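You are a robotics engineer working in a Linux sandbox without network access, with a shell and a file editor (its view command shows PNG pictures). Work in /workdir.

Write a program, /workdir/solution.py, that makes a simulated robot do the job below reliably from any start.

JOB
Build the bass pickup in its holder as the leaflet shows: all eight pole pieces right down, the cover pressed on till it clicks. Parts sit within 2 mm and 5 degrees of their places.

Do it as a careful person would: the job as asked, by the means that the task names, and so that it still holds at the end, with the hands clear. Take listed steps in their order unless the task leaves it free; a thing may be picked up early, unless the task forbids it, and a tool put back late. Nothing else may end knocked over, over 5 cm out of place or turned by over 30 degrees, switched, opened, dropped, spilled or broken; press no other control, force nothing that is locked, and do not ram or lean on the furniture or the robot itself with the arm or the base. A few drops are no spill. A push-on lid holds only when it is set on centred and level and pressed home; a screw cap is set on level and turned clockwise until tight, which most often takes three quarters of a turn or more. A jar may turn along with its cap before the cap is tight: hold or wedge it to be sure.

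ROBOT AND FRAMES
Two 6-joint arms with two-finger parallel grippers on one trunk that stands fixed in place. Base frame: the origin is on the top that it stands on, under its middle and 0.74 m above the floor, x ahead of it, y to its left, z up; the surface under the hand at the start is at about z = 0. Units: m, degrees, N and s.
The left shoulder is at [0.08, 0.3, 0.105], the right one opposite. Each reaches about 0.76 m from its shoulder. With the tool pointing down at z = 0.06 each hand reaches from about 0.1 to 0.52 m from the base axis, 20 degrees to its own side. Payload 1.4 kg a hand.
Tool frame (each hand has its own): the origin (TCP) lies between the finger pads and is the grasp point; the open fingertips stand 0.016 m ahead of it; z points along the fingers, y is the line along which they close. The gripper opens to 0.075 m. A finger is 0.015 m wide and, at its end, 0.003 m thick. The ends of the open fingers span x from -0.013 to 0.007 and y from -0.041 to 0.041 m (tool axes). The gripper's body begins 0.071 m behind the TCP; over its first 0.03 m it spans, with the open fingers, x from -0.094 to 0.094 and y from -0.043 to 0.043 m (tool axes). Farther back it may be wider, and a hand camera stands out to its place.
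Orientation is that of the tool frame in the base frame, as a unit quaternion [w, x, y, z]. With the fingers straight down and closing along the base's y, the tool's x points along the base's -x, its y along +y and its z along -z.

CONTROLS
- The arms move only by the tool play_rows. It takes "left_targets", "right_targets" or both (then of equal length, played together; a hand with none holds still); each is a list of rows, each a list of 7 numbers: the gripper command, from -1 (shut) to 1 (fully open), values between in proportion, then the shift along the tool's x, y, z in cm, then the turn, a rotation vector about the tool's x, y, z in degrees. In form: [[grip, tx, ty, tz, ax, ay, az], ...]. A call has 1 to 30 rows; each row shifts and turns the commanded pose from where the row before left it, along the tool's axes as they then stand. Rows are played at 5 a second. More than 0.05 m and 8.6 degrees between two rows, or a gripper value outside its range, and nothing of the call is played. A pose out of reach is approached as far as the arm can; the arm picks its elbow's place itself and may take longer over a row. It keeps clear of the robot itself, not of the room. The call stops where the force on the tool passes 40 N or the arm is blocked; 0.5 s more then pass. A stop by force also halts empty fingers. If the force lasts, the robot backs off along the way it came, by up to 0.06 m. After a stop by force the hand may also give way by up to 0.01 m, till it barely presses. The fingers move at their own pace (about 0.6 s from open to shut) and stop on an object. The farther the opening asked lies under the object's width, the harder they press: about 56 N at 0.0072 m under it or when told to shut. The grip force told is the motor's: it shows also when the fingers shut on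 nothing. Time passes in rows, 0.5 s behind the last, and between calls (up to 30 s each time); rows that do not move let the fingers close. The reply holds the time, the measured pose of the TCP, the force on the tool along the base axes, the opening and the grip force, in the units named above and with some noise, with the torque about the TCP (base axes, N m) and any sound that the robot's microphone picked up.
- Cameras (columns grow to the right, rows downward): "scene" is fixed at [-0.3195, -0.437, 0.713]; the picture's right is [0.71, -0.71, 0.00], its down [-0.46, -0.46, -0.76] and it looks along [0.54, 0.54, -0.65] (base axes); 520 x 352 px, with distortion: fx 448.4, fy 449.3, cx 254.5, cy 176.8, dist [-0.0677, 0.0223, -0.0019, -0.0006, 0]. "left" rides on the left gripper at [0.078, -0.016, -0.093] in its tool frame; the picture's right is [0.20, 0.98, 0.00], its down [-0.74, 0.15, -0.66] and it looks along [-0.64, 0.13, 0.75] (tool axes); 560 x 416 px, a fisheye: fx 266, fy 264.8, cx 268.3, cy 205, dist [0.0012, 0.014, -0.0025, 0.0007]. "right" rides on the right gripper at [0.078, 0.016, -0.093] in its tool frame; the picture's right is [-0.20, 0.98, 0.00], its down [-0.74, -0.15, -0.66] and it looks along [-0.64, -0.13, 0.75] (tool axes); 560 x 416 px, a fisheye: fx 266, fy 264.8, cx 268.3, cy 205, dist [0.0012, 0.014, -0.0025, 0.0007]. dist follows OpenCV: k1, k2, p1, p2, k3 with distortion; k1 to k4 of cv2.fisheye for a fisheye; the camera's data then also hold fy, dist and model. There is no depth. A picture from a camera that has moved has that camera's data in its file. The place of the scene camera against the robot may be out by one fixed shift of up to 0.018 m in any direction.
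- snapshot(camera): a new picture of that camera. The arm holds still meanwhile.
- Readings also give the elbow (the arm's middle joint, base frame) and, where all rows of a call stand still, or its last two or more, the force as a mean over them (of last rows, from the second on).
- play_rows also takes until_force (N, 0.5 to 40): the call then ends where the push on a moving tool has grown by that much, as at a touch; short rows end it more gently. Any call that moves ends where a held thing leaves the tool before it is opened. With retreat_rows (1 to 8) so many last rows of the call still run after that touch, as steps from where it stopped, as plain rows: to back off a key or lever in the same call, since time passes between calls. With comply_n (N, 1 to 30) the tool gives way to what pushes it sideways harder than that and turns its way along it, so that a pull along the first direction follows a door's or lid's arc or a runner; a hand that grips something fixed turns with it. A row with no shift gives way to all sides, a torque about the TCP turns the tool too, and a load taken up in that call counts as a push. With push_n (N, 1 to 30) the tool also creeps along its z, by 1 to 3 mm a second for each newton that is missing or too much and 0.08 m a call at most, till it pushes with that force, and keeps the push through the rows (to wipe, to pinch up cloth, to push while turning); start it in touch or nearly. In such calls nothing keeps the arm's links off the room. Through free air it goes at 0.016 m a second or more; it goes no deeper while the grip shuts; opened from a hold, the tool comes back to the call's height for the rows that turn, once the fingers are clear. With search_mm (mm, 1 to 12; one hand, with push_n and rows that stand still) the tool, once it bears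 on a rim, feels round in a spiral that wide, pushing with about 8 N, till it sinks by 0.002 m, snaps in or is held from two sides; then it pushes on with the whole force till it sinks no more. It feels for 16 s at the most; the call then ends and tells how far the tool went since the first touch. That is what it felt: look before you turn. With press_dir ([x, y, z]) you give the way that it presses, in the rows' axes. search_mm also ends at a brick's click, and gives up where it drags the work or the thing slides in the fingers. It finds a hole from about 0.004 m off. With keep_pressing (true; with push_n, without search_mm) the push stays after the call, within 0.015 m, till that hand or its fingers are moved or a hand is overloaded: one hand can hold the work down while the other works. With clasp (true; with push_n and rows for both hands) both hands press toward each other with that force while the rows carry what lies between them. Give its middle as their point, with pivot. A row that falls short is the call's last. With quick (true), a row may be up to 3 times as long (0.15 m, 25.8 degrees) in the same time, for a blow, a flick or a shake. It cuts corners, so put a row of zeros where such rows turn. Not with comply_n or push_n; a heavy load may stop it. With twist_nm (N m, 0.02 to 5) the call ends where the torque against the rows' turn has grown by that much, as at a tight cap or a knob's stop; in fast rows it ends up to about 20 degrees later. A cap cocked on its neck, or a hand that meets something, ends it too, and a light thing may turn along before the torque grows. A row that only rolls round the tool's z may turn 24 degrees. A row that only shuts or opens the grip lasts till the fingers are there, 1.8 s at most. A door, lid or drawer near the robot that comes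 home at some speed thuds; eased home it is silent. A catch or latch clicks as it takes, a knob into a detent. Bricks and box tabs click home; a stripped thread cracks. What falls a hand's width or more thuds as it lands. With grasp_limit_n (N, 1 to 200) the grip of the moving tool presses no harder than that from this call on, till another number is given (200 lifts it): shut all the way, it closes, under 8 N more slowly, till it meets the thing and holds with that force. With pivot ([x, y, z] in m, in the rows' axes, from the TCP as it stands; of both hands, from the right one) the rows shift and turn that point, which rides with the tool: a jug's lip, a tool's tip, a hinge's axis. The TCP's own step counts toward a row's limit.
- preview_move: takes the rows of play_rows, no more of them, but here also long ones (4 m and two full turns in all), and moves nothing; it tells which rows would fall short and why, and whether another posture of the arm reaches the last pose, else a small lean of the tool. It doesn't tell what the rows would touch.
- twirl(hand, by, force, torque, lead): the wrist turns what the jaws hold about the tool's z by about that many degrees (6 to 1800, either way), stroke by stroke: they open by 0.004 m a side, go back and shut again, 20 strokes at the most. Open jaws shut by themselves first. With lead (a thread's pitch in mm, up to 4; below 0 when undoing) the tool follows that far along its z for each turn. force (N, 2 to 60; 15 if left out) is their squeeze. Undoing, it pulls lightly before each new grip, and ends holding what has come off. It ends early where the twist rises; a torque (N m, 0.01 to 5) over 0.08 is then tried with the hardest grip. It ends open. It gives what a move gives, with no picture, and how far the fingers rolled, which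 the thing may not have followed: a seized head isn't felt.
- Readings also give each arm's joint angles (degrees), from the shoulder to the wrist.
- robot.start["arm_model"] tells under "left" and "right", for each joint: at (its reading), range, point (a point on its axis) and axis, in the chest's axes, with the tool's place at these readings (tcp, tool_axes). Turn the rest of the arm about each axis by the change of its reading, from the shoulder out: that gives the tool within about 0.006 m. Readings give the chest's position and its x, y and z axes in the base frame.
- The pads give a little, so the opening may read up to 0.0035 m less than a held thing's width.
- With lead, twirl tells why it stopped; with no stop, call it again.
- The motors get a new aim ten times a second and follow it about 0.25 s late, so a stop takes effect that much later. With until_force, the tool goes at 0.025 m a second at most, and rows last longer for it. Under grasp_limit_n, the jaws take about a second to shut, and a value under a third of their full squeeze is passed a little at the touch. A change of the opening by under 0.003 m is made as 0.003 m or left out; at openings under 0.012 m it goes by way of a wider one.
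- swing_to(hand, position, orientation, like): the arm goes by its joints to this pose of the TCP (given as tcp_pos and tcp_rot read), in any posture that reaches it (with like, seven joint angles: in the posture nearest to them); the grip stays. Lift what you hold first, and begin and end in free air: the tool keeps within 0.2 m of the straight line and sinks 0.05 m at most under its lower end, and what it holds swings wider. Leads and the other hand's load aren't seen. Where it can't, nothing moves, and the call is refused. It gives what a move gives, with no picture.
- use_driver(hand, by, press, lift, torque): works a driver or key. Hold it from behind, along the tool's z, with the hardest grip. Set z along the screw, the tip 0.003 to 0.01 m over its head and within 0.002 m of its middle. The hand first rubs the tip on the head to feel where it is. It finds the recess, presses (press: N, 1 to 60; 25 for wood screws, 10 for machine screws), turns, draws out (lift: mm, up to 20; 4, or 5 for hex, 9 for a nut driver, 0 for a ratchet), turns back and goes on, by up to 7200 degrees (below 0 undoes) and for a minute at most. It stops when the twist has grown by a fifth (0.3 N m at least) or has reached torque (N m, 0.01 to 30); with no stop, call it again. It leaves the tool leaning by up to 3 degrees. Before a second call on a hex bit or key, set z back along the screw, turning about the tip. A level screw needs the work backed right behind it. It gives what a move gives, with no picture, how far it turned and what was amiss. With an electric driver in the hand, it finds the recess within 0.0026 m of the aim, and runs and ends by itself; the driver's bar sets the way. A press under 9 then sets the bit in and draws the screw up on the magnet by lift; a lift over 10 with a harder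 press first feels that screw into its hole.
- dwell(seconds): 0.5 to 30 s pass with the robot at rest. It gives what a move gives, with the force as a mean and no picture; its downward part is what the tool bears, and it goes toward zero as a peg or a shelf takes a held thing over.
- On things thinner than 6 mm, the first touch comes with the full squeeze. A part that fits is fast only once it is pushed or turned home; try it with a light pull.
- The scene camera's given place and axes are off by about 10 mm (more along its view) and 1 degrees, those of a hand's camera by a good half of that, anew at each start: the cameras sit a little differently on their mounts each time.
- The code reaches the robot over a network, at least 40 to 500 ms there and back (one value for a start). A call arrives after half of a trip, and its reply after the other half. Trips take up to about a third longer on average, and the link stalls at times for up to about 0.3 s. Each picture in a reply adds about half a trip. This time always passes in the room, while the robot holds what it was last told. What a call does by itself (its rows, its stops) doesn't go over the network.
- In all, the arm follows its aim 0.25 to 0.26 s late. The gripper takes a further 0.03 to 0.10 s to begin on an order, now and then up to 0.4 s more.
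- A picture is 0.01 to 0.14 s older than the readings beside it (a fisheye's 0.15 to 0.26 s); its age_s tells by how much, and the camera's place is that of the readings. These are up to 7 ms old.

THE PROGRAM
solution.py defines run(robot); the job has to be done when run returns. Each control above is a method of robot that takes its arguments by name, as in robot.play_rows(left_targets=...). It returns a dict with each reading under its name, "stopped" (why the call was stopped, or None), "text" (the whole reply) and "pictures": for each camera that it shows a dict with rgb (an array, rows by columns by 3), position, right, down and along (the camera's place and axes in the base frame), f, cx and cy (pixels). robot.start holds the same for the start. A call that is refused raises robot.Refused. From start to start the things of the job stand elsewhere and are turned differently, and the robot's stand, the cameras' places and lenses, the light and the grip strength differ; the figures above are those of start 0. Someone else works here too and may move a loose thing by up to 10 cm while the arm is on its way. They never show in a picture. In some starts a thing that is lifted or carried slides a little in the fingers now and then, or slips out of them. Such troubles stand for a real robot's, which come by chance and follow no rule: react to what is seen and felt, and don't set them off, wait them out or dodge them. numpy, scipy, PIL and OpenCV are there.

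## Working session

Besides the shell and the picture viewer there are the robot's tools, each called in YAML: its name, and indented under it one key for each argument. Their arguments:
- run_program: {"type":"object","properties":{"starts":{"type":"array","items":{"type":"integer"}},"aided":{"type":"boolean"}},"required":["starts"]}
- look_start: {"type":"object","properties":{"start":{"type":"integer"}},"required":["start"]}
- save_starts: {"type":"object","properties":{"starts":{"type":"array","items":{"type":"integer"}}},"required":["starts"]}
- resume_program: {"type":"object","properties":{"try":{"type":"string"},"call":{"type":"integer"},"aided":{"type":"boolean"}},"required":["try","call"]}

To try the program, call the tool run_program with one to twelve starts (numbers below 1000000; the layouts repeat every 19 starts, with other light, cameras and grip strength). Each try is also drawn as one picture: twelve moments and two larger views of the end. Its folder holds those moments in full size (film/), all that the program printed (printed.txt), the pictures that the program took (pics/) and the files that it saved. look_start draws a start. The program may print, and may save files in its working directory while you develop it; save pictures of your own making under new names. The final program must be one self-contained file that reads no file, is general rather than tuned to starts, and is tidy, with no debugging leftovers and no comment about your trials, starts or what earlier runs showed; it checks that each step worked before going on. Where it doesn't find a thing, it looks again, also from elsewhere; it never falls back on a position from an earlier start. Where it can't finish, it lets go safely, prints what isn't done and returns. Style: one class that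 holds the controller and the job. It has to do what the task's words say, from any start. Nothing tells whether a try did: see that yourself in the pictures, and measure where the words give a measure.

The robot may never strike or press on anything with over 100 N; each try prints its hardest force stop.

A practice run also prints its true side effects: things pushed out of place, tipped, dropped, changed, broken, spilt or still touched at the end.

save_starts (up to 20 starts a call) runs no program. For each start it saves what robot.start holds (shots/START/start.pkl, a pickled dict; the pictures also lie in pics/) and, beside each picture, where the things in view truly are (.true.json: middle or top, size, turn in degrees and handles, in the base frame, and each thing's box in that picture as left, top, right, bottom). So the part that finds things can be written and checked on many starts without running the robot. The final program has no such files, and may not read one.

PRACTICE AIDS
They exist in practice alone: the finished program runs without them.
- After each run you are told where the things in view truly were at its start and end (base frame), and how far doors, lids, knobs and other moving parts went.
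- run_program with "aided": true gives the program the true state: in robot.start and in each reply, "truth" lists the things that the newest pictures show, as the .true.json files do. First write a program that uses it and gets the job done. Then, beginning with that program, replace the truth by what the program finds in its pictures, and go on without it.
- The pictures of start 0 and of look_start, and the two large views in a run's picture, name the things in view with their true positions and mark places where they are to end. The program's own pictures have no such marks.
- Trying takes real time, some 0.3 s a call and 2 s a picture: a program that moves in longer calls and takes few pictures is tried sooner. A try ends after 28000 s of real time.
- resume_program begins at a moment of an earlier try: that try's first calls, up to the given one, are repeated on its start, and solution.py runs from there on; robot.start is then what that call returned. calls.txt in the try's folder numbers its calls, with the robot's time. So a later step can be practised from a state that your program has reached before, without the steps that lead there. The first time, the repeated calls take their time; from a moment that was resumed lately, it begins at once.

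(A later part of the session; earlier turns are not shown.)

```bash
cd /workdir; cat src/c_move.py
```

```text
    # ------------------------------------------------------------ moving

    def readings_for(self, arm, pose):
        """The joint readings at which the tool truly has this pose; None if it is out of reach."""
        palm = from_twist(self.state[arm.slots[PALM]])
        joints = backward(arm.base, inverse(self.foot(arm, self.state)) @ pose @ inverse(palm))
        return None if joints is None else joints - self.joint_error(arm, self.state, np.zeros(6), arm.load)

    def tool_at(self, arm, joints):
        """Where the tool would truly be at other readings."""
        joints = joints + self.joint_error(arm, self.state, arm.flank, arm.load)
        return self.foot(arm, self.state) @ forward(arm.base, joints) @ from_twist(self.state[arm.slots[PALM]])

    def swing(self, arm, joints):
        """Sets the commanded pose outright; the rows are reckoned from it."""
        pose = forward(arm.base, joints)
        position, rotation = pose[:3, 3].round(4), Rotation.from_matrix(pose[:3, :3]).as_quat().round(4)
        reply = self.robot.swing_to(hand=arm.name, position=position.tolist(), orientation=np.roll(rotation, 1).tolist())
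        arm.command, arm.aim = joints.copy(), frame(position, Rotation.from_quat(rotation).as_matrix())
        self.read(reply)

    def play(self, arm, commands, rest=0, **options):
        """Leads the joints' commands through the given ones, then rests for some rows."""
        rows = []
        for command in commands:
            whole = to_twist(inverse(arm.aim) @ forward(arm.base, command))
            count = 1 + int(max(np.linalg.norm(whole[:3]) / 0.04, np.linalg.norm(whole[3:]) / (7.5 * DEG),
                                abs(command - arm.command).max() / (9 * DEG)))
            for joints in np.linspace(arm.command, command, count + 1)[1:]:
                # The robot takes two decimals of a row; what is cut off goes into the next one.
                rows.append((to_twist(inverse(arm.aim) @ forward(arm.base, joints)) / ROW_UNITS).round(2))
                arm.aim = arm.aim @ from_twist(rows[-1] * ROW_UNITS)
            arm.command = command.copy()
        rows = [[float(arm.grip), *row.tolist()] for row in rows + [np.zeros(6)] * rest]
        for first in range(0, len(rows), 30):
            reply = self.robot.play_rows(**{arm.name + "_targets": rows[first:first + 30]}, **options)
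            self.read(reply)
            self.heard += reply["text"]
            dbg('played', self, arm, reply)
            cut_short = reply["stopped"] or "short" in reply["text"]
            if cut_short:
                self.regain(arm)
            if arm.held and not self.has_hold(arm, arm.held):
                self.lose(arm.held)
                raise InterruptedError("a part slipped out of the fingers")
            if cut_short:
                raise InterruptedError("a move was cut short")

    def regain(self, arm):
        """After a move that was cut short the commanded pose is unknown; backs off till it can be set anew."""
        for _ in range(4):
            try:
                return self.swing(arm, arm.joints)
            except self.robot.Refused:
                pose = forward(arm.base, arm.joints)
                away = np.r_[pose[:2, 3] / np.linalg.norm(pose[:2, 3]), 1] @ pose[:3, :3]
                self.read(self.robot.play_rows(**{arm.name + "_targets": [[float(arm.grip), *away.tolist(), 0, 0, 0]]}))
        raise RuntimeError(f"the {arm.name} arm is stuck")

    def has_hold(self, arm, thing):
        return -0.004 < arm.opening - 2 * thing.kind.size[1] < 0.002

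    @staticmethod
    def trail(arm, direction, joints=None):
        """How far the commands have to lead joints that move in these directions; the shoulder's friction grows with its load."""
        load = arm.load if joints is None else gravity_load(arm.base, joints)
        return np.where(direction < 0, -arm.friction[1], arm.friction[0]) * np.where(SHOULDER, 0.45 + 0.15 * abs(load), 1)

    @staticmethod
    def holding(arm):
        """Commands that keep the joints where they are."""
        return arm.joints + np.where(arm.flank < 0, -HOLD, HOLD)

    def land(self, arm, commands, target, direction):
        """Plays commands, lets the joints come to rest, takes the strain off and learns how far they trailed."""
        flank = np.where(commands[-1] < target, -1, 1)
        self.play(arm, [*commands, commands[-1], commands[-1], target + HOLD * flank])
        lag = ((target - arm.joints) * direction).clip(-0.3 * DEG, 0.3 * DEG)
        arm.friction += 0.35 * lag * np.array([direction > 0, direction < 0])
        arm.friction = arm.friction.clip(0.6 * FRICTION, 1.5 * FRICTION)

    def glide(self, arm, path):
        """Follows a path of joint readings and slows down at its end."""
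        path = np.array([arm.joints, *path])
        way = np.r_[0, np.cumsum(abs(np.diff(path, axis=0)).max(1) + 1e-9)]
        slow = way[-1] - np.array([4.5, 2.2, 0.9, 0.3, 0]) * DEG
        marks = np.r_[way[1:][way[1:] < slow[0] - DEG], slow[slow > 0]]
        path = np.array([np.interp(np.r_[0, marks], way, angles) for angles in path.T]).T
        lead, commands = arm.command - arm.joints, []
        for last, joints in zip(path, path[1:]):
            lead = np.where(abs(joints - last) > 0.02 * DEG, self.trail(arm, joints - last, joints), lead)
            if not commands:
                commands.append(last + 0.8 * lead)
            commands.append(joints + lead)
        ending = path[-1] - path[-5:][0]
        self.land(arm, commands, path[-1], np.sign(lead) * (ending * np.sign(lead) > 0.8 * DEG))

    def go_to(self, arm, joints):
        """A short, nearly straight move that ends with the shoulder going down."""
        count = 1 + int(np.linalg.norm(forward(arm.base, joints)[:3, 3] - forward(arm.base, arm.joints)[:3, 3]) / 0.012)
        path = np.linspace(arm.joints, joints, count + 1)[1:]
        if joints[1] - arm.joints[1] < SHOULDER_STEP:
            path = np.vstack([path, joints])
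            path[:-1, 1] = min(joints[1], arm.joints[1]) - SHOULDER_STEP
        self.glide(arm, path)

    def set_grip(self, arm, opening, **options):
        arm.grip = np.clip(2 * opening / FULL_OPENING - 1, -1, 1)
        self.play(arm, [], 1, **options)

    def lifted(self, arm, joints, height):
        """The posture with the tool at least that high; the hand leans outward where it has to."""
        pose = forward(arm.base, joints)
        if pose[2, 3] >= height:
            return joints
        for lean in np.arange(0, 40, 2) * DEG:
            tip = turn(2, joints[0]) @ turn(1, -lean) @ turn(2, -joints[0])
            higher = backward(arm.base, frame((*pose[:2, 3], height), tip @ pose[:3, :3]))
            if joint_margin(higher) > min(3.5 * DEG, joint_margin(joints) - DEG):
                return higher
        return joints

    def above(self, arm, pose, height):
        return self.lifted(arm, self.readings_for(arm, pose), pose[2, 3] + height)

    def upright_path(self, arm, joints, height):
        """From a posture straight up to a height."""
        start = forward(arm.base, joints)[2, 3]
        return [self.lifted(arm, joints, z) for z in np.linspace(start, max(start, height), 2 + int(max(0, height - start) / 0.02))]

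    def level_path(self, arm, stations):
        path = []
        for a, b in zip(stations, stations[1:]):
            count = 1 + int(max(abs(b - a).max() / (7 * DEG), abs(b - a)[:3].max() / (5 * DEG)))
            path += [self.lifted(arm, joints, TRAVEL_HEIGHT) for joints in np.linspace(a, b, count + 1)[1:]]
        return path

    def travel(self, arm, goal):
        """Takes an arm to the readings goal, after the other one has made way."""
        other = self.arms[arm.side > 0]
        if not other.parked:
            self.park(other)
        arm.parked = False
        self.cross(arm, goal)

    def cross(self, arm, goal):
        """Up, across and down, drawing the arm in where the way is not clear."""
        up, down = self.upright_path(arm, arm.joints, TRAVEL_HEIGHT), self.upright_path(arm, goal, TRAVEL_HEIGHT)[::-1]
        points, best = self.arm_points(arm, arm.opening, arm.held), (-np.inf,)
        for radius in (None, 0.32, 0.24):
            stations = [up[-1], down[0]]
            if radius:
                drawn_in = backward(arm.base, hand_pose(arm.base + (radius, 0, 0), 0, 10 * DEG))
                stations[1:1] = [np.r_[joints[0], drawn_in[1:5], joints[5]] for joints in stations]
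            path = self.level_path(arm, stations)
            room = min([self.room(moved(self.tool_at(arm, joints), points), [arm.held]) for joints in path[:-1]], default=1)
            if room > best[0]:
                best = room, path
            if room > 0.012:
                break
        dbg('cross', self, arm, best[0], radius)
        self.glide(arm, up[1:] + best[1] + down[1:])

    def park(self, arm):
        self.cross(arm, backward(arm.base, hand_pose((0.24, 0.41 * arm.side, 0.125), 30 * DEG * arm.side)))
        arm.parked = True

    def arm_points(self, arm, opening, held=None):
        points = hand_points(arm.side, opening)
        return np.vstack([points, moved(self.own_pose(held), body_points(held.name))]) if held else points

    def room(self, points, spared=()):
        """Least distance of some points from the robot, the leaflet and the things."""
        gaps = [robot_distance(points) - 0.003]
        if self.rest is not None:
            gaps.append(box_distance(moved(inverse(self.rest), points), np.array([REST_SIZE * (-1, -1, 0), REST_SIZE])))
        if self.leaflet:
            pose, half = self.leaflet
            sheet = np.array([(0, -half, 0), (0.2, half, LEAFLET_HEIGHT / np.cos(LEAFLET_LEAN))])
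            gaps.append(box_distance(moved(inverse(pose @ frame(axes=turn(1, LEAFLET_LEAN))), points), sheet) - 0.005)
        low = points[points[:, 2] < 0.075]
        for thing in self.things if len(low) else ():
            if not thing.arm and not any(thing is other for other in spared):
                local = moved(inverse(self.own_pose(thing)), low)
                a, b, height = thing.kind.size
                if thing.name == "pole":
                    local = np.c_[np.hypot(local[:, 0], local[:, 1]), np.zeros(len(low)), local[:, 2]]
                gaps += [box_distance(local, bounds) for bounds in [np.array([(-a, -b, 0), (a, b, height)]), *thing.kind.boxes]]
        return min(gaps)

    # ------------------------------------------------------------ fine moves
    # A joint jumps as it breaks loose, so small corrections are made with a run-up, by the few
    # joints that serve best.  The last millimetres downward are left to the shoulder alone.

    def over(self, arm, goal, gap):
        """Readings from which the shoulder, going down by gap, brings the tool to goal."""
        joints = self.readings_for(arm, goal)
        if joint_margin(joints) < DEG:
            raise InterruptedError("a place is out of reach")
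        return joints - SHOULDER * gap / np.linalg.norm(goal[:2, 3] - arm.base[:2] - 0.02 * turn(2, joints[0])[:2, 0])

    def height_over(self, arm, goal, point):
        return moved(self.tool(arm), point)[2] - moved(goal, point)[2]

    def on_arrival(self, arm, goal, point):
        """Readings at which the shoulder has brought a point of the tool to its height, and the miss there."""
        joints = arm.joints.copy()
        for _ in range(3):
            pose = self.tool_at(arm, joints)
            miss = np.r_[moved(goal, point) - moved(pose, point), to_twist(goal @ inverse(pose))[3:]]
            motion = jacobian(arm.base, joints)
            motion[:3] += np.cross(motion[3:].T, pose[:3, :3] @ point).T
            joints[1] += miss[2] / motion[2, 1]
        return joints, miss, motion

    def settle(self, arm, goal, point, tolerance, gap):
        """Lines the tool up at least gap over goal, till point and turn miss by about tolerance; gives the first miss."""
        misses = []
        for attempt in range(7):
            if self.height_over(arm, goal, point) < gap:
                self.rise(arm, gap + 0.003 - self.height_over(arm, goal, point))
            _, miss, motion = self.on_arrival(arm, goal, point)
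            dbg('settle', self, arm, attempt, miss, self.height_over(arm, goal, point))
            miss, motion = miss / tolerance, motion / tolerance[:, None]
            misses.append(np.linalg.norm(miss))
            if misses[-1] < 1 + 0.1 * attempt or attempt == 6:
                return misses[0]
            options = []
            free = [0, 2, 3, 4, 5] if arm.flank[2] > 0 or misses[-1] > 6 else [0, 3, 4, 5]
            for chosen in (list(some) for count in range(1, 6) for some in combinations(free, count)):
                step = np.zeros(6)
                step[chosen + [1]] = np.linalg.lstsq(motion[:, chosen + [1]], miss, rcond=None)[0]
                step[1] = 0
                scatter = np.sum((motion[[0, 1, 3, 4, 5]][:, chosen] * SCATTER[chosen]) ** 2)
                left = miss - motion @ step
                options.append((np.sum(np.delete(left - motion[:, 1] * left[2] / motion[2, 1], 2) ** 2) + scatter, step))
            self.nudge(arm, min(options, key=lambda option: option[0])[1])

    def nudge(self, arm, step):
        """Turns some joints by a small step, arriving on the flank that they are on."""
        moving, target, hold, flank = step != 0, arm.joints + step, self.holding(arm), np.where(arm.flank < 0, -1, 1)
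        back, start = moving & (step * flank < 0.7 * RUN_UP), target - RUN_UP * flank
        commands = [np.where(back, start + self.trail(arm, -flank), hold)] * 2 if back.any() else []
        commands += [np.where(moving, np.where(back, start, arm.joints) + 0.5 * self.trail(arm, flank), hold),
                     np.where(moving, target + self.trail(arm, flank), hold)]
        self.land(arm, commands, target, flank * moving)
        dbg('nudge', self, arm, step, target, flank)

    def shoulder_path(self, arm, angle):
        """Commands that take the shoulder alone to an angle."""
        lead = self.trail(arm, SHOULDER * (angle - arm.joints[1]))[1]
        count = 2 + int(abs(angle - arm.joints[1]) / ((0.7 if lead > 0 else 1.3) * DEG))
        return [np.where(SHOULDER, command, self.holding(arm)) for command in np.linspace(arm.joints[1] + 0.8 * lead, angle + lead, count)]

    def turn_shoulder(self, arm, angle):
        target = np.where(SHOULDER, angle, arm.joints)
        self.land(arm, self.shoulder_path(arm, angle), target, np.sign(target - arm.joints))

    def lower(self, arm, goal, point, tolerance):
        """Goes down to goal by the shoulder; tells whether it got there."""
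        beyond = 0
        for attempt in range(5):
            if attempt:
                self.rise(arm, 0)
            self.turn_shoulder(arm, self.on_arrival(arm, raised(goal, -beyond), point)[0][1])
            height = self.height_over(arm, goal, point)
            dbg('say', '     lower', height * 1000)
            if abs(height) < tolerance + 0.0002 * attempt:
                return True
            if height > 0.0035 and attempt:
                break
            beyond += 0.4 * np.clip(height, -0.002, 0.002)
        return False

    def touch(self, arm, goal, point):
        """Goes down by the shoulder till the tool bears lightly at goal."""
        self.play(arm, self.shoulder_path(arm, self.on_arrival(arm, raised(goal, -0.003), point)[0][1]), 1)

    def rise(self, arm, height):
        self.turn_shoulder(arm, arm.joints[1] - max(SHOULDER_STEP, -height / jacobian(arm.base, arm.joints)[2, 1]))

    def press(self, arm, point, force, travel=0.0):
        """Pushes straight down through a point of the tool, by leading each joint as far as its load asks."""
        motion = jacobian(arm.base, arm.joints)
        motion[:3] += np.cross(motion[3:].T, forward(arm.base, arm.joints)[:3, :3] @ point).T
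        descent = np.linalg.solve(motion, (0, 0, -1.0, 0, 0, 0))
        start = arm.joints + 0.8 * self.trail(arm, descent) * abs(np.tanh(descent / 0.5))
        end = start + descent * travel - motion[2] * force / STIFFNESS
        self.play(arm, np.linspace(start, end, 2 + int(force / 4 + travel / 0.004)), 2)

    def ease(self, arm):
        """Takes the push off."""
        self.play(arm, np.linspace(arm.command, self.holding(arm), 3)[1:])
```

```bash
cd /workdir; cat src/d_job.py
```

```text
    # ------------------------------------------------------------ choosing a grip

    def strain(self, arm, pose):
        """How awkward a tool pose is for an arm's joints; infinite where it cannot work."""
        joints = self.readings_for(arm, pose)
        margin = joint_margin(joints)
        if margin > 0:
            margin = min(margin, joint_margin(self.readings_for(arm, raised(pose, 0.008))))
        if margin < 2.5 * DEG:
            return np.inf
        return (4 * DEG / margin) ** 2 + 0.4 * joints[5] ** 2 + joints[4] ** 2 + joints[1] ** 2

    def best_turn(self, arm, name, place, grip, opening, spared, shunned=()):
        """Cost and turn of the best of the ways in which the hand can hold a part at a place."""
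        points, best = hand_points(arm.side, opening), (np.inf, 0)
        poses = {spin: place @ level(0, 0, 0, spin) @ grip for spin in HANDLING[name].turns}
        for cost, spin in sorted((self.strain(arm, pose), spin) for spin, pose in poses.items()):
            if cost >= best[0]:
                break
            hand = moved(poses[spin], points)
            # The robot keeps clear of itself by its own readings.
            as_read = moved(forward(arm.base, self.readings_for(arm, poses[spin])), points)
            room = min(self.room(hand, spared), robot_distance(as_read) - 0.005)
            if room > 0.001 and hand[:, 2].min() > 0:
                cost += sum(3 for pose in shunned if np.linalg.norm(to_twist(inverse(pose) @ poses[spin]) / spread(30, 20)) < 1)
                best = min(best, (cost + 0.004 / room, spin))
        return best

    def plan(self, thing, seats, pose=None, off_middle=0.0):
        """The hand, lean, turn and seat with which a part, standing at pose, is best seated; None if there is no way."""
        pose = self.pose(thing) if pose is None else pose
        width, best = 2 * thing.kind.size[1], Record(cost=np.inf)
        for lean in LEANS:
            grip = frame((off_middle, 0, 0)) @ grip_pose(max(HANDLING[thing.name].grip_line, 0.0005 - pose[2, 3]), lean)
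            for arm in self.arms:
                cost = ((lean - 5 * DEG) / (12 * DEG)) ** 2 + 0.3 * arm.parked
                if cost < best.cost:
                    taking, spin = self.best_turn(arm, thing.name, pose, grip, width + 0.015, [thing], self.failed_grips)
                    cost += taking
                for seat in seats:
                    if cost < best.cost:
                        if (arm.name, lean) not in seat.costs:
                            seat.costs[arm.name, lean] = self.seat_turn(arm, seat, grip)[0]
                        if cost + seat.costs[arm.name, lean] < best.cost:
                            best = Record(cost=cost + seat.costs[arm.name, lean], thing=thing, seat=seat, arm=arm, spin=spin, grip=grip, lean=lean)
        return best if best.cost < np.inf else None

    def seat_turn(self, arm, seat, grip):
        how, width = HANDLING[seat.name], 2 * KINDS[seat.name].size[1]
        spared = [seat.parent] + self.seated("coil") * (seat.name == "coil") if seat.parent else []
        pose = raised(self.seat_pose(seat), how.entry - how.depth if seat.parent else 0)
        return self.best_turn(arm, seat.name, pose, grip, width + 0.004, spared)

    def choose(self, seats):
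        """The easiest plan over all loose parts, unless one is so awkward that it should have the choice of seats."""
        for seat in seats:
            seat.costs = {}
        plans = [self.plan(thing, seats) for thing in self.named(seats[0].name) if not thing.seat]
        plans = sorted(filter(None, plans), key=lambda plan: plan.cost)
        return (plans[-1] if plans[-1].cost > 5 and not self.failed_grips else plans[0]) if plans else None

    def free_spots(self, name):
        """Clear places on the table, as seats without a parent; those between the arms come first."""
        spots = [level(x, y, 0, yaw) for x in np.arange(0.16, 0.41, 0.04) for y in np.arange(-0.32, 0.33, 0.04) for yaw in (0, np.pi / 2)]
        spots.sort(key=lambda spot: np.linalg.norm(spot[:2, 3] - (0.25, 0)))
        return (self.new_seat(name, None, spot) for spot in spots if self.room(moved(spot, body_points(name))) > 0.025)

    def relay(self, seats):
        """A plan that takes a part to a place from which it can be seated, by the other hand or with another grip."""
        for thing in self.named(seats[0].name):
            if not thing.seat and thing.name != "plate":
                ends = max(0, thing.kind.size[0] - 0.017) * np.array([1, -1])
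                spots = (spot for spot in islice(self.free_spots(thing.name), 30) if self.plan(thing, seats, spot.offset))
                spots = list(islice(spots, 6))
                plans = filter(None, (self.plan(thing, spots, off_middle=shift) for shift in {0, *ends}))
                if plan := min(plans, key=lambda plan: plan.cost, default=None):
                    return plan
        return None

    @staticmethod
    def new_seat(name, parent, offset):
        return Record(name=name, parent=parent, offset=offset, costs={})

    def seat_pose(self, seat):
        return self.pose(seat.parent) @ seat.offset if seat.parent else seat.offset

    # ------------------------------------------------------------ taking and seating

    def lose(self, thing):
        """Forgets a thing that is not where it was thought to be."""
        self.last_place = self.pose(thing)[:3, 3]
        if thing.arm:
            thing.arm.held = None
        self.things = [other for other in self.things if other is not thing]

    def take(self, plan):
        thing, arm = plan.thing, plan.arm
        opening = 2 * thing.kind.size[1] + 0.015

        def goal():
            return self.pose(thing) @ level(0, 0, 0, plan.spin) @ plan.grip
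        arm.grip, planned = 2 * opening / FULL_OPENING - 1, goal()
        self.failed_grips.append(planned)
        self.travel(arm, self.above(arm, planned, 0.045))
        if id(thing) not in self.look(arm).fits:
            self.lose(thing)
            raise InterruptedError(f"the {thing.name} is gone")
        if (np.linalg.norm(goal()[:3, 3] - planned[:3, 3]) > 0.012
                or self.room(moved(goal(), hand_points(arm.side, opening)), [thing]) < 0.0005):
            raise InterruptedError(f"the {thing.name} needs another grip")
        self.go_to(arm, self.over(arm, goal(), thing.kind.size[2] - HANDLING[thing.name].grip_line + HOVER))
        self.settle(arm, goal(), PINCH, spread(1.0, (1.5, 1.5, 10 if thing.name == "pole" else 2)), 0)
        if not self.lower(arm, goal(), PINCH, 0.001 if thing.name == "coil" else 0.0017):
            self.loosen(thing, spread((2, 2, 0), (0, 0, 2)))
            raise InterruptedError(f"the fingers did not get round the {thing.name}")
        dbg('say', 'lowered, left', self.height_over(arm, goal(), PINCH) * 1000)
        self.set_grip(arm, 0, grasp_limit_n=200 if thing.name == "cover" else 40)
        if not self.has_hold(arm, thing):
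            self.set_grip(arm, opening)
            self.lose(thing)
            raise InterruptedError(f"the fingers missed the {thing.name}")
        if thing.name == "plate" and self.pose(thing)[2, 3] > 0.01 and self.rest is None:
            self.rest = level(*self.pose(thing)[:2, 3], 0, yaw_of(self.pose(thing)))
        spin = plan.spin
        if thing.name == "pole":
            spin = yaw_of(inverse(self.pose(thing)) @ self.tool(arm) @ inverse(plan.grip))
        self.rebase(thing, arm, spin)
        held = self.own_pose(thing)
        dbg('say', 'in hand', to_twist(plan.grip @ held) / spread(1, 1), 'opening', arm.opening)
        aligned = frame(held[:3, 3] * (1, 0, 1), turn(1, np.arctan2(held[0, 2], held[2, 2])))
        self.loosen(thing, spread((0.3, 5, 0.3), (5, 0.5, 5)))
        self.pin(thing, aligned, spread((1e3, 0.25, 1e3), (0.3, 1e3, 0.3)))
        self.rise(arm, 0.015)
        if planned[2, 3] > 0.018 and thing.name == "pole":
            for other in self.named("block") + [pole for pole in self.named("pole") if not pole.seat and not pole.arm and self.pose(pole)[2, 3] > 0.002]:
                self.loosen(other, spread((1, 1, 0), (0, 0, 0.7 * (other.name == "block"))))

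    def insert(self, thing, seat):
        arm, how = thing.arm, HANDLING[thing.name]
        spin = self.seat_turn(arm, seat, inverse(self.own_pose(thing)))[1]

        def goal():
            return raised(self.seat_pose(seat), how.entry) @ level(0, 0, 0, spin) @ inverse(self.own_pose(thing))

        def foot():
            return self.own_pose(thing)[:3, 3]

        def depth():
            return -self.height_over(arm, goal(), foot())
        self.travel(arm, self.above(arm, goal(), 0.025))
        self.loosen(thing, spread((0.5, 0.1, 0.5), (0.1, 0.5, 0.1)))
        self.look(arm)
        self.go_to(arm, self.over(arm, goal(), HOVER))
        for attempt in range(5):
            self.settle(arm, goal(), foot(), 2.5 * how.tolerance, 0.002)
            self.look(arm)
            self.settle(arm, goal(), foot(), how.tolerance, 0.002)
            self.touch(arm, goal(), foot())
            dbg('say', 'touch: depth', depth() * 1000, 'miss', self.on_arrival(arm, goal(), foot())[1] / spread(1, 1), 'force', arm.force)
            self.press(arm, foot(), 8)
            dbg('say', 'pressed: depth', (moved(goal(), foot()) - moved(self.tool(arm), foot())) * 1000, 'force', arm.force)
            if depth() > how.caught:
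                break
            self.look(arm)
            self.rise(arm, 0.004)
        else:
            raise InterruptedError(f"the {thing.name} does not go in")
        if depth() < how.depth - 0.0015:
            self.press(arm, foot(), 8, how.depth - depth())
            dbg('say', 'pressed: depth', (moved(goal(), foot()) - moved(self.tool(arm), foot())) * 1000, 'force', arm.force)
        if thing.name == "cover":
            for force in (13, 17, 21, 25, 29):
                if "snap" in self.heard or "click" in self.heard:
                    break
                self.press(arm, foot(), force)
                dbg('say', 'pressed: depth', force, (moved(goal(), foot()) - moved(self.tool(arm), foot())) * 1000, 'force', arm.force)
        self.let_go(thing, seat, spin)
        self.look(arm)
        dbg('say', 'seated', to_twist(inverse(self.seat_pose(seat) @ level(0, 0, 0, spin)) @ self.pose(thing)) / spread(1, 1))

    def let_go(self, thing, seat, spin):
        arm = thing.arm
        self.ease(arm)
        self.rebase(thing, None)
        self.set_grip(arm, 2 * thing.kind.size[1] + 0.005)
        self.loosen(thing, spread((1, 1, 10), (2, 2, 2)))
        if seat.parent:
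            thing.seat = seat
            self.pin(thing, seat.offset @ level(0, 0, 0, spin),
                     spread((0.3, 0.3, 1.0), (0.5, 0.3, 0.4 if thing.name != "pole" else 1e3)), seat.parent)
        else:
            self.pin(thing, seat.offset @ level(0, 0, 0, spin), spread((1e3, 1e3, 0.15), (0.15, 0.15, 1e3)))
        self.rise(arm, 0.022)

    def set_down(self, thing, spot=None):
        """Stands a held part on a spot, or else on the first free one that the hand can reach."""
        arm, grip, foot = thing.arm, inverse(self.own_pose(thing)), self.own_pose(thing)[:3, 3]
        spots = [spot] if spot else self.free_spots(thing.name)
        if thing.name == "plate" and self.rest is not None:
            spots = [self.new_seat("plate", None, raised(self.rest, REST_SIZE[2]))]
        for spot in spots:
            cost, spin = self.seat_turn(arm, spot, grip)
            if cost < np.inf:
                goal = spot.offset @ level(0, 0, 0, spin) @ grip
                self.travel(arm, self.over(arm, goal, 0.01))
                self.touch(arm, goal, foot)
                self.press(arm, foot, 4)
                self.let_go(thing, spot, spin)
                self.look(arm)
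                return
        raise RuntimeError(f"there is no free place for the {thing.name}")

    def fill(self, seats):
        """Puts a part on each of some seats."""
        setbacks = 0
        while seats := [seat for seat in seats if not any(thing.seat is seat for thing in self.things)]:
            try:
                for arm in self.arms:
                    if arm.held:
                        self.set_down(arm.held)
                plan = self.choose(seats) or self.relay(seats) or self.search(seats)
                dbg('say', '=== fill', plan.thing.name, plan.arm.name, 'lean', plan.lean / DEG, 'cost', plan.cost, self.pose(plan.thing)[:3, 3], self.seat_pose(plan.seat)[:3, 3])
                self.heard = ""
                self.take(plan)
                if not plan.seat.parent:
                    self.set_down(plan.thing, plan.seat)
                    raise InterruptedError(f"a {plan.thing.name} had to be moved nearer first")
                self.insert(plan.thing, plan.seat)
                self.failed_grips.pop()
                setbacks = 0
            except InterruptedError as setback:
                dbg('say', 'SETBACK', setback)
                setbacks += 1
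                if setbacks > 7:
                    raise RuntimeError(str(setback)) from setback
                print(f"Going on after a setback: {setback}.")
            dbg('checkpoint', self)

    # ------------------------------------------------------------ looking around

    def view(self, arm, x, y, z, yaw, lean, opening=0.02):
        arm.grip = 2 * opening / FULL_OPENING - 1
        self.travel(arm, backward(arm.base, hand_pose((x, y * arm.side, z), yaw * DEG * arm.side, lean * DEG)))
        return self.look(arm)

    def survey(self):
        for arm in self.arms:
            self.swing(arm, backward(arm.base, hand_pose((0.33, 0.29 * arm.side, 0.12))))
        for arm in self.arms[::-1]:
            for view in SURVEY:
                self.view(arm, *view)
        dbg('say', 'survey', [thing.name for thing in self.things])
        dbg('checkpoint', self)

    def search(self, seats):
        """Looks from more and more places till a part for the seats is found."""
        views = [(arm, view) for arm in self.arms for view in SURVEY + MORE_VIEWS]
        views.sort(key=lambda pair: np.linalg.norm(self.last_place[:2] - np.multiply(pair[1][:2], (1, pair[0].side))))
        for arm, view in views[:3] + sorted(views[3:], key=lambda pair: pair[0] is not views[2][0]):
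            self.view(arm, *view)
            plan = self.choose(seats) or self.relay(seats)
            if plan:
                return plan
        raise RuntimeError(f"no {seats[0].name} was found within reach")

    # ------------------------------------------------------------ the job

    def seated(self, name):
        return [thing for thing in self.named(name) if thing.seat]

    def seats_on(self, parent, name, places):
        taken = [thing.seat.offset[:3, 3] for thing in self.seated(name) if thing.seat.parent is parent]  #D
        places = [place for place in places if not any(np.allclose(place, other) for other in taken)]  #D
        return [self.new_seat(name, parent, frame(place)) for place in places]

    def build(self):
        if not self.things:
            self.survey()
        self.fill(self.seats_on(self.named("holder")[0], "plate", [(0, 0, NEST_FLOOR)]))
        plate = self.seated("plate")[0]
        self.fill(self.seats_on(plate, "coil", [(0, y, plate.kind.size[2]) for y in (-ROW, ROW)]))
        for coil in sorted(self.seated("coil"), key=lambda coil: self.pose(coil)[0, 3]):
            self.fill(self.seats_on(coil, "pole", [(x, 0, 0) for x in np.arange(-1.5, 2) * PITCH]))
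        self.fill(self.seats_on(plate, "cover", [(0, 0, plate.kind.size[2])]))
        for arm in self.arms:
            if not arm.parked:
                self.park(arm)


def run(robot):
    PickupBuilder(robot).build()
```

```bash
cd /workdir; cat dev/hooks.py dev/build.py dev/off.py dev/log.sh dev/trace.py dev/cmds.py tmp/jm.py dev/ed.py; ls runs runs/*
```

```text
# ======== development hooks
import pickle, time, traceback, os
np.set_printoptions(precision=2, suppress=True, linewidth=200)
LOG, TXT, NCALL = [], [], [0]
def say(*a):
    TXT.append('%3d ' % NCALL[0] + ' '.join(('%.3f' % x if isinstance(x, (float, np.floating)) else str(x)) for x in a))
def _played(B, arm, r):
    for l in r['text'].split('\n'):
        if not l.startswith(('left_', 'right_', 'time_s', 'chest', 'left joints allow', 'right joints allow')): say('   >>', l[:300])
    if r['stopped']: say('   STOP', r['stopped'])
def _state(B):
    return pickle.dumps({k: v for k, v in B.__dict__.items() if k != 'robot'})
def _checkpoint(B):
    open('cp_%d.pkl' % NCALL[0], 'wb').write(_state(B)); say('CHECKPOINT')
_tr = []
def _study(B, s, lost):
    tr = LOG[-1][4].get('truth') or []
    for t in B.things:
        if t.arm or (t.seat and t is B.__dict__.get('_last')):
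            P = B.pose(t); c = [u for u in tr if t.name[:4] in u['name'] and 'rest' not in u['name'] and 'block' not in u['name']]
            c = min(c, key=lambda u: np.linalg.norm(u['centre'][:2] - P[:2, 3])) if c else None
            if t.arm: B._last = t
            if c: _tr.append('[T-E %s tilt %s/%.1f]' % ((np.r_[c['centre'][:2], c['foot_top_z'][1]] - np.r_[moved(P, t.kind.size * (0, 0, .5))[:2], P[2, 3] + (0.01 if t.name == 'plate' else t.kind.size[2])]) * 1000, c['tilt'], np.arccos(min(1, P[2, 2])) / DEG))
    say('   look', s.arm.name, ' '.join(_tr), ('LOST ' + str([t.name for t in lost])) if lost else ''); _tr.clear()
    LOG.append(('state', NCALL[0], _state(B)))
DBG = dict(say=say, played=_played, checkpoint=_checkpoint, study=_study,
    track=lambda B, s, t, f: (t.arm or t.seat or f.match < 0.55 or f.surprise > 12) and _tr.append('%s%s:%.2f/%.0f' % ('*' if t.arm else '+' if t.seat else '', t.name[:3], f.match, f.surprise)),
    settle=lambda B, a, k, m, h: say('     settle', k, m / spread(1, 1), 'h %.1f' % (h * 1000)),
    nudge=lambda B, a, step, target, flank: say('       nudge', step / DEG, 'err', (a.joints - target) * flank / DEG),
    cross=lambda B, a, room, rad: (room < 0.012 or rad) and say('   cross room', room, rad))
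def dbg(tag, *a):
    if tag in DBG: DBG[tag](*a)
class Spy:
    def __init__(s, robot): s.r = robot; s.start = robot.start; s.Refused = robot.Refused; s.B = None
    def __getattr__(s, name):
        def f(**k):
            if name == 'snapshot': LOG.append(('before', NCALL[0] + 1, _state(s.B)))
            NCALL[0] += 1
            r = getattr(s.r, name)(**k)
            LOG.append(('call', NCALL[0], name, k, r)); return r
        return f
def run(robot):
    spy = Spy(robot); t0 = time.time()
    try:
        if RESUME:
            B = PickupBuilder.__new__(PickupBuilder); B.__dict__.update(pickle.load(open(RESUME, 'rb'))); B.robot = spy
            NCALL[0] = int(RESUME.split('_')[-1][:-4])
            for t in B.things: t.kind = KINDS[t.name]
            B.__dict__.setdefault('last_place', np.array([0.3, 0, 0])); B.__dict__.setdefault('rest', None)
            B.__dict__.setdefault('failed_grips', [])
            for a in B.arms:
                if a.friction.ndim == 1: a.friction = FRICTION.copy(); B.swing(a, a.joints)
        else:
            LOG.append(('start', 0, robot.start)); B = PickupBuilder(spy)
        spy.B = B
        eval(ENTRY)
    except Exception:
        say(traceback.format_exc()); print(traceback.format_exc()[-600:])
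    finally:
        say('real', time.time() - t0, 'cpu', time.process_time(), 'pics', sum(l[0] == 'before' for l in LOG))
        open('log.txt', 'w').write('\n'.join(TXT) + '\n'); pickle.dump(LOG, open('log.pkl', 'wb'))
import sys,re
parts=[open(f'/workdir/src/{f}.py').read() for f in ('a_head','b_see','c_move','d_job')]
s=''.join(parts)
if sys.argv[1]=='final':
    s='\n'.join(l for l in s.split('\n') if not l.strip().startswith('dbg(') and not l.endswith('#D'))
else:
    resume=sys.argv[2] if len(sys.argv)>2 and sys.argv[2]!='-' else None
    if resume: resume='/workdir/runs/'+resume
    extra=open(sys.argv[3]).read() if len(sys.argv)>3 else ''
    s+=open('/workdir/dev/hooks.py').read()+f'RESUME={resume!r}\nENTRY={"experiment(B)" if extra else "B.build()"!r}\n'+extra
compile(s,'solution','exec');open('/workdir/solution.py','w').write(s);print('built',len(s.split('\n')),'lines')
import pickle,sys,time,json,glob
DBG={}
def dbg(tag,*a):
    if tag in DBG: DBG[tag](*a)
exec(compile(''.join(open(f'/workdir/src/{f}.py').read() for f in ('a_head','b_see','c_move','d_job')),'src','exec'))
np.set_printoptions(precision=2,suppress=True,linewidth=190)
def runname(st): return f'007_start{st}' if st<10 else f'008_start{st}'
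def grid(ims,nc,out):
    H=max(i.shape[0] for i in ims); W=max(i.shape[1] for i in ims)
    ims=[np.pad(i,((0,H-i.shape[0]),(0,W-i.shape[1]),(0,0))) for i in ims]
    while len(ims)%nc: ims.append(ims[0]*0)
    cv2.imwrite(out,np.vstack([np.hstack(ims[i:i+nc]) for i in range(0,len(ims),nc)])[:,:,::-1])
def overlay(B,shot,sc=1,label=None,gamma=1):
    im=cv2.resize(np.ascontiguousarray((255*(shot.rgb/255)**gamma).astype(np.uint8)[::-1,::-1]),None,fx=sc,fy=sc,interpolation=cv2.INTER_CUBIC)
    for t in B.things:
        if t.arm not in (None,shot.arm): continue
        T=inverse(B.camera(shot.arm))@B.pose(t)
        if T[2,3]<0.02: continue
        e=B.visible_edges(shot,t.name,T,t)[0];col=(0,255,0) if id(t) in shot.fits else (255,0,0)
        for u in project(shot.lens,moved(T,e[:,POINT])):
            c=(int((559.5-u[0])*sc),int((415.5-u[1])*sc))
            if sc>1.5: cv2.circle(im,c,1,col,-1)
            elif 0<=c[0]<im.shape[1] and 0<=c[1]<im.shape[0]: im[c[1],c[0]]=col
    if label is not None: cv2.putText(im,str(label),(5,18),0,0.6,(255,255,0),2)
    return im
def replay(st,each=None):
    L=pickle.load(open(f'/workdir/runs/{runname(st)}/log.pkl','rb'));start=pickle.load(open(f'/workdir/shots/{st}/start.pkl','rb'))
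    B=PickupBuilder(Record(start=start));truth={};k_=0
    for n,k,r,note in L:
        for t in (r.get('truth') or []): truth[(t['name'],tuple(t['centre']))]=t
        if n=='snapshot':
            arm=B.arms[k['camera']=='right'];arm.command=note[2]
            shot=B.study(arm,r['pictures'][arm.name])
            if each: each(B,shot,k_)
            k_+=1
        else: B.read(r)
    return B,list(truth.values())
def fitcrop(s,f,half=70,sc=3,label=None,pose=None):
    pose=f.pose if pose is None else pose
    found,nn,stg,_=find_edges(s,pose,f.edges,1.5);px=project(s.lens,moved(pose,f.edges[:,POINT]));ok=(abs(((found-px)*nn).sum(1))<0.7)*ramp(stg,.75,2.25)>.5
    c=px.mean(0).astype(int);im=np.pad(s.rgb.astype(np.uint8),((300,300),(300,300),(0,0)))[c[1]+300-half:c[1]+300+half,c[0]+300-half:c[0]+300+half]
    im=cv2.resize(im,None,fx=sc,fy=sc,interpolation=cv2.INTER_CUBIC)
    for u,o in zip(px,ok): cv2.circle(im,tuple(int(a) for a in (u-c+half+.5)*sc),1,(0,255,0) if o else (255,0,0),-1)
    im=im[::-1,::-1].copy()
    if label: cv2.putText(im,label,(3,14),0,0.5,(255,255,255),1)
    return im
def load(run):
    L=pickle.load(open(f'/workdir/runs/{run}/log.pkl','rb'))
    return Record(L=L,call={l[1]:l for l in L if l[0]=='call'},before={l[1]:l[2] for l in L if l[0]=='before'},after={l[1]:l[2] for l in L if l[0]=='state'})
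def revive(blob):
    B=PickupBuilder.__new__(PickupBuilder);B.__dict__.update(pickle.loads(blob))
    for t in B.things: t.kind=KINDS[t.name]
    if not hasattr(B,'bare_table'): B.bare_table,B.paper_border=np.zeros((2,*GROUND.shape[:2]),bool)
    return B
def redo(R,n):
    B=revive(R.before[n]);_,_,_,k,r=R.call[n];arm=B.arms[k['camera']=='right']
    return B,B.study(arm,r['pictures'][arm.name])
def zoom(im,sc,box): return im[int(box[1]*sc):int(box[3]*sc),int(box[0]*sc):int(box[2]*sc)]
#!/bin/sh
cut -c1-${2:-210} /workdir/runs/$1/log.txt | grep -v -e nudge -e CHECKP | sed 's/+pla[^ ]* //; s/+pol[^ ]* //g; s/+coi[^ ]* //g'
import sys; ARG=sys.argv[1:]; sys.argv=sys.argv[:1]
exec(open('/workdir/dev/cmds.py').read()); exec(open('/workdir/dev/bias.py').read().split('\n',1)[1])
def trace(run,lo,hi):
    R=load(run);C={c.n:c for c in commands(run)};B=None
    for n in range(max([k for k in R.after if k<=lo],default=min(R.after)),hi+1):
        if n not in R.call: break
        r=R.call[n][4]
        if n in R.after: B=revive(R.after[n])
        elif n in C:
            arm=B.arms[C[n].arm=='right'];arm.command=C[n].rows[-1];B.read(r)
        else: continue
        for arm in B.arms:
            if arm.held and n>=lo:
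                d=truth_of(B,arm.held,r['truth']);ref=[truth_of(B,u,r['truth']) for u in B.things if u.seat];ref=[x for x in ref if x is not None]
                if d is not None and ref: yield n,R.call[n][2],B,arm,d-np.mean(ref,0),C.get(n)
if __name__=='__main__' and len(ARG)>2:
    for n,name,B,arm,e,c in trace(ARG[0],int(ARG[1]),int(ARG[2])):
        print(n,name[:4],'est',B.pose(arm.held)[:3,3]*1000,'T-E',e,'flank',arm.flank.round(1),'moved',(c.after-c.before)/DEG if c else (arm.joints/DEG).round(),'' if c else arm.load)
exec(open('/workdir/dev/off.py').read())
def commands(run):
    """per move call: (n, arm, [row joint commands], joints before, joints after, reply)"""
    R=load(run);out=[];aim={};J={}
    base={'left':np.array([0.06,0.3,0.105]),'right':np.array([0.06,-0.3,0.105])}
    def joints(r,name):
        side=1 if name=='left' else -1;a=np.array(r[name+"_joint angles"])
        q=np.array([-side*a[0],a[1],a[3]-90,a[4]-90,side*(a[5]-90),side*a[6]])*DEG
        m=jacobian(base[name],q)[:3];miss=r[name+"_tcp_pos"]-forward(base[name],q)[:3,3]
        return q+m.T@np.linalg.solve(m@m.T+0.027*np.eye(3),miss),miss,q
    for n,(_,_,name,k,r) in sorted(R.call.items()):
        if name=='swing_to':
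            aim[k['hand']]=frame(k['position'],Rotation.from_quat(np.roll(k['orientation'],-1)).as_matrix());J[k['hand']]=joints(r,k['hand'])[0]
        elif name=='play_rows':
            h='left' if 'left_targets' in k else 'right';cs=[]
            if h not in aim: continue
            for row in k[h+'_targets']:
                aim[h]=aim[h]@from_twist(np.array(row[1:])*ROW_UNITS);cs.append(backward(base[h],aim[h]))
            q,miss,raw=joints(r,h);out.append(Record(n=n,arm=h,base=base[h],rows=cs,before=J[h],after=q,miss=miss,raw=raw,reply=r,k=k));J[h]=q
    return out
if __name__=='__main__' and len(sys.argv)>3:
    for c in commands(sys.argv[1]):
        if int(sys.argv[2])<=c.n<=int(sys.argv[3]):
            print(c.n,c.arm[0],len(c.rows),'q',(c.after/DEG).round(1),'moved',((c.after-c.before)/DEG),'cmd-q',(c.rows[-1]-c.after)/DEG,'miss',c.miss*1000)
            if len(sys.argv)>4:
                for j in sys.argv[4]: print('      j'+j,np.array([r[int(j)]-c.before[int(j)] for r in c.rows])/DEG)
exec(open('dev/off.py').read())
for run in ('020_start5','020_start3','020_start4','018_start2'):
    R=load(run);acc={}
    for n in sorted(R.before):
        if n not in R.call: continue
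        B=revive(R.before[n]);k,r=R.call[n][3:];arm=B.arms[k['camera']=='right'];pic=r['pictures'][arm.name]
        T=camera_pose(pic)@inverse(arm.mount);d=to_twist(inverse(forward(arm.base,arm.joints))@T)/spread(1,1)
        acc.setdefault(arm.name,[]).append(d)
        if run=='020_start5' and n>270: print(n,arm.name,d,(backward(arm.base,T)-arm.joints)/DEG)
    for a,v in acc.items(): print(run,a,len(v),np.mean(v,0),np.std(v,0))
print({k:v for k,v in pic.items() if k!='rgb'})
def sub(f,a,b,n=1):
    s=open(f).read(); assert s.count(a)>=1,(f,a); open(f,'w').write(s.replace(a,b) if n==0 else s.replace(a,b,n))
def between(f,a,b,new):
    s=open(f).read(); i=s.index(a); j=s.index(b,i) if b else len(s); open(f,'w').write(s[:i]+new+s[j:])
A,Bf,C,D='/workdir/src/a_head.py','/workdir/src/b_see.py','/workdir/src/c_move.py','/workdir/src/d_job.py'
runs:
002_start1
003_start1
004_start1
005_start1
006_start1
007_start0
007_start1
007_start2
007_start3
007_start4
007_start5
007_start6
007_start7
007_start8
007_start9
008_start10
008_start11
008_start12
008_start13
008_start14
008_start15
008_start16
008_start17
008_start18
009_start1
010_start1
011_start1
012_start1
013_start1
014_start1
015_start1
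016_start1
017_start2
018_start2
019_start1
020_start3
020_start4
020_start5

runs/002_start1:
pics

runs/003_start1:
calls.txt
film
film.png
log.pkl
pics
printed.txt
solution.py

runs/004_start1:
calls.txt
film
film.png
log.pkl
pics
printed.txt
solution.py

runs/005_start1:
calls.txt
film
film.png
pics
printed.txt
solution.py

runs/006_start1:
calls.txt
film
film.png
log.pkl
pics
printed.txt
solution.py

runs/007_start0:
calls.txt
film
film.png
log.pkl
pics
printed.txt
solution.py

runs/007_start1:
calls.txt
film
film.png
log.pkl
pics
printed.txt
solution.py

runs/007_start2:
calls.txt
film
film.png
log.pkl
pics
printed.txt
solution.py

runs/007_start3:
calls.txt
film
film.png
log.pkl
pics
printed.txt
solution.py

runs/007_start4:
calls.txt
film
film.png
log.pkl
pics
printed.txt
solution.py

runs/007_start5:
calls.txt
film
film.png
log.pkl
pics
printed.txt
solution.py

runs/007_start6:
calls.txt
film
film.png
log.pkl
pics
printed.txt
solution.py

runs/007_start7:
calls.txt
film
film.png
log.pkl
pics
printed.txt
solution.py

runs/007_start8:
calls.txt
film
film.png
log.pkl
pics
printed.txt
solution.py

runs/007_start9:
calls.txt
film
film.png
log.pkl
pics
printed.txt
solution.py

runs/008_start10:
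calls.txt
film
film.png
log.pkl
pics
printed.txt
solution.py

runs/008_start11:
calls.txt
film
film.png
log.pkl
pics
printed.txt
solution.py

runs/008_start12:
calls.txt
film
film.png
log.pkl
pics
printed.txt
solution.py

runs/008_start13:
calls.txt
film
film.png
log.pkl
pics
printed.txt
solution.py

runs/008_start14:
calls.txt
film
film.png
log.pkl
pics
printed.txt
solution.py

runs/008_start15:
calls.txt
film
film.png
log.pkl
pics
printed.txt
solution.py

runs/008_start16:
calls.txt
film
film.png
log.pkl
pics
printed.txt
solution.py

runs/008_start17:
calls.txt
film
film.png
log.pkl
pics
printed.txt
solution.py

runs/008_start18:
calls.txt
film
film.png
log.pkl
pics
printed.txt
solution.py

runs/009_start1:
calls.txt
film
film.png
log.pkl
pics
printed.txt
solution.py

runs/010_start1:
calls.txt
cp_19.pkl
film
film.png
log.pkl
log.txt
pics
printed.txt
solution.py

runs/011_start1:
calls.txt
cp_41.pkl
cp_69.pkl
film
film.png
log.pkl
log.txt
pics
printed.txt
solution.py

runs/012_start1:
calls.txt
film
film.png
log.pkl
log.txt
pics
printed.txt
solution.py

runs/013_start1:
calls.txt
cp_83.pkl
film
film.png
log.pkl
log.txt
pics
printed.txt
solution.py

runs/014_start1:
calls.txt
cp_110.pkl
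cp_132.pkl
cp_153.pkl
cp_172.pkl
cp_178.pkl
cp_196.pkl
cp_200.pkl
cp_205.pkl
cp_210.pkl
cp_216.pkl
cp_235.pkl
cp_258.pkl
cp_92.pkl
film
film.png
log.pkl
log.txt
pics
printed.txt
solution.py

runs/015_start1:
calls.txt
cp_115.pkl
cp_143.pkl
cp_148.pkl
cp_167.pkl
cp_171.pkl
cp_19.pkl
cp_190.pkl
cp_208.pkl
cp_228.pkl
cp_246.pkl
cp_263.pkl
cp_282.pkl
cp_287.pkl
cp_291.pkl
cp_295.pkl
cp_40.pkl
cp_61.pkl
film
film.png
log.pkl
log.txt
pics
printed.txt
solution.py

runs/016_start1:
calls.txt
film
film.png
log.pkl
log.txt
pics
prev.pkl
printed.txt
solution.py

runs/017_start2:
calls.txt
cp_19.pkl
cp_42.pkl
cp_44.pkl
cp_46.pkl
cp_67.pkl
film
film.png
log.pkl
log.txt
pics
printed.txt
solution.py

runs/018_start2:
calls.txt
cp_100.pkl
cp_118.pkl
cp_122.pkl
cp_140.pkl
cp_159.pkl
cp_176.pkl
cp_19.pkl
cp_196.pkl
cp_212.pkl
cp_231.pkl
cp_233.pkl
cp_265.pkl
cp_37.pkl
cp_39.pkl
cp_59.pkl
cp_79.pkl
cp_97.pkl
film
film.png
log.pkl
log.txt
pics
printed.txt
solution.py

runs/019_start1:
calls.txt
film
film.png
log.pkl
log.txt
pics
prev.pkl
printed.txt
solution.py

runs/020_start3:
calls.txt
cp_108.pkl
cp_128.pkl
cp_146.pkl
cp_162.pkl
cp_180.pkl
cp_19.pkl
cp_198.pkl
cp_215.pkl
cp_232.pkl
cp_260.pkl
cp_52.pkl
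cp_72.pkl
cp_90.pkl
film
film.png
log.pkl
log.txt
pics
printed.txt
solution.py

runs/020_start4:
calls.txt
cp_106.pkl
cp_128.pkl
cp_146.pkl
cp_163.pkl
cp_181.pkl
cp_19.pkl
cp_200.pkl
cp_220.pkl
cp_292.pkl
cp_319.pkl
cp_349.pkl
cp_41.pkl
cp_58.pkl
cp_65.pkl
cp_87.pkl
film
film.png
log.pkl
log.txt
pics
printed.txt
solution.py

runs/020_start5:
calls.txt
cp_101.pkl
cp_125.pkl
cp_143.pkl
cp_161.pkl
cp_183.pkl
cp_19.pkl
cp_204.pkl
cp_224.pkl
cp_243.pkl
cp_249.pkl
cp_256.pkl
cp_274.pkl
cp_278.pkl
cp_328.pkl
cp_369.pkl
cp_40.pkl
cp_64.pkl
cp_80.pkl
film
film.png
log.pkl
log.txt
pics
printed.txt
solution.py
```

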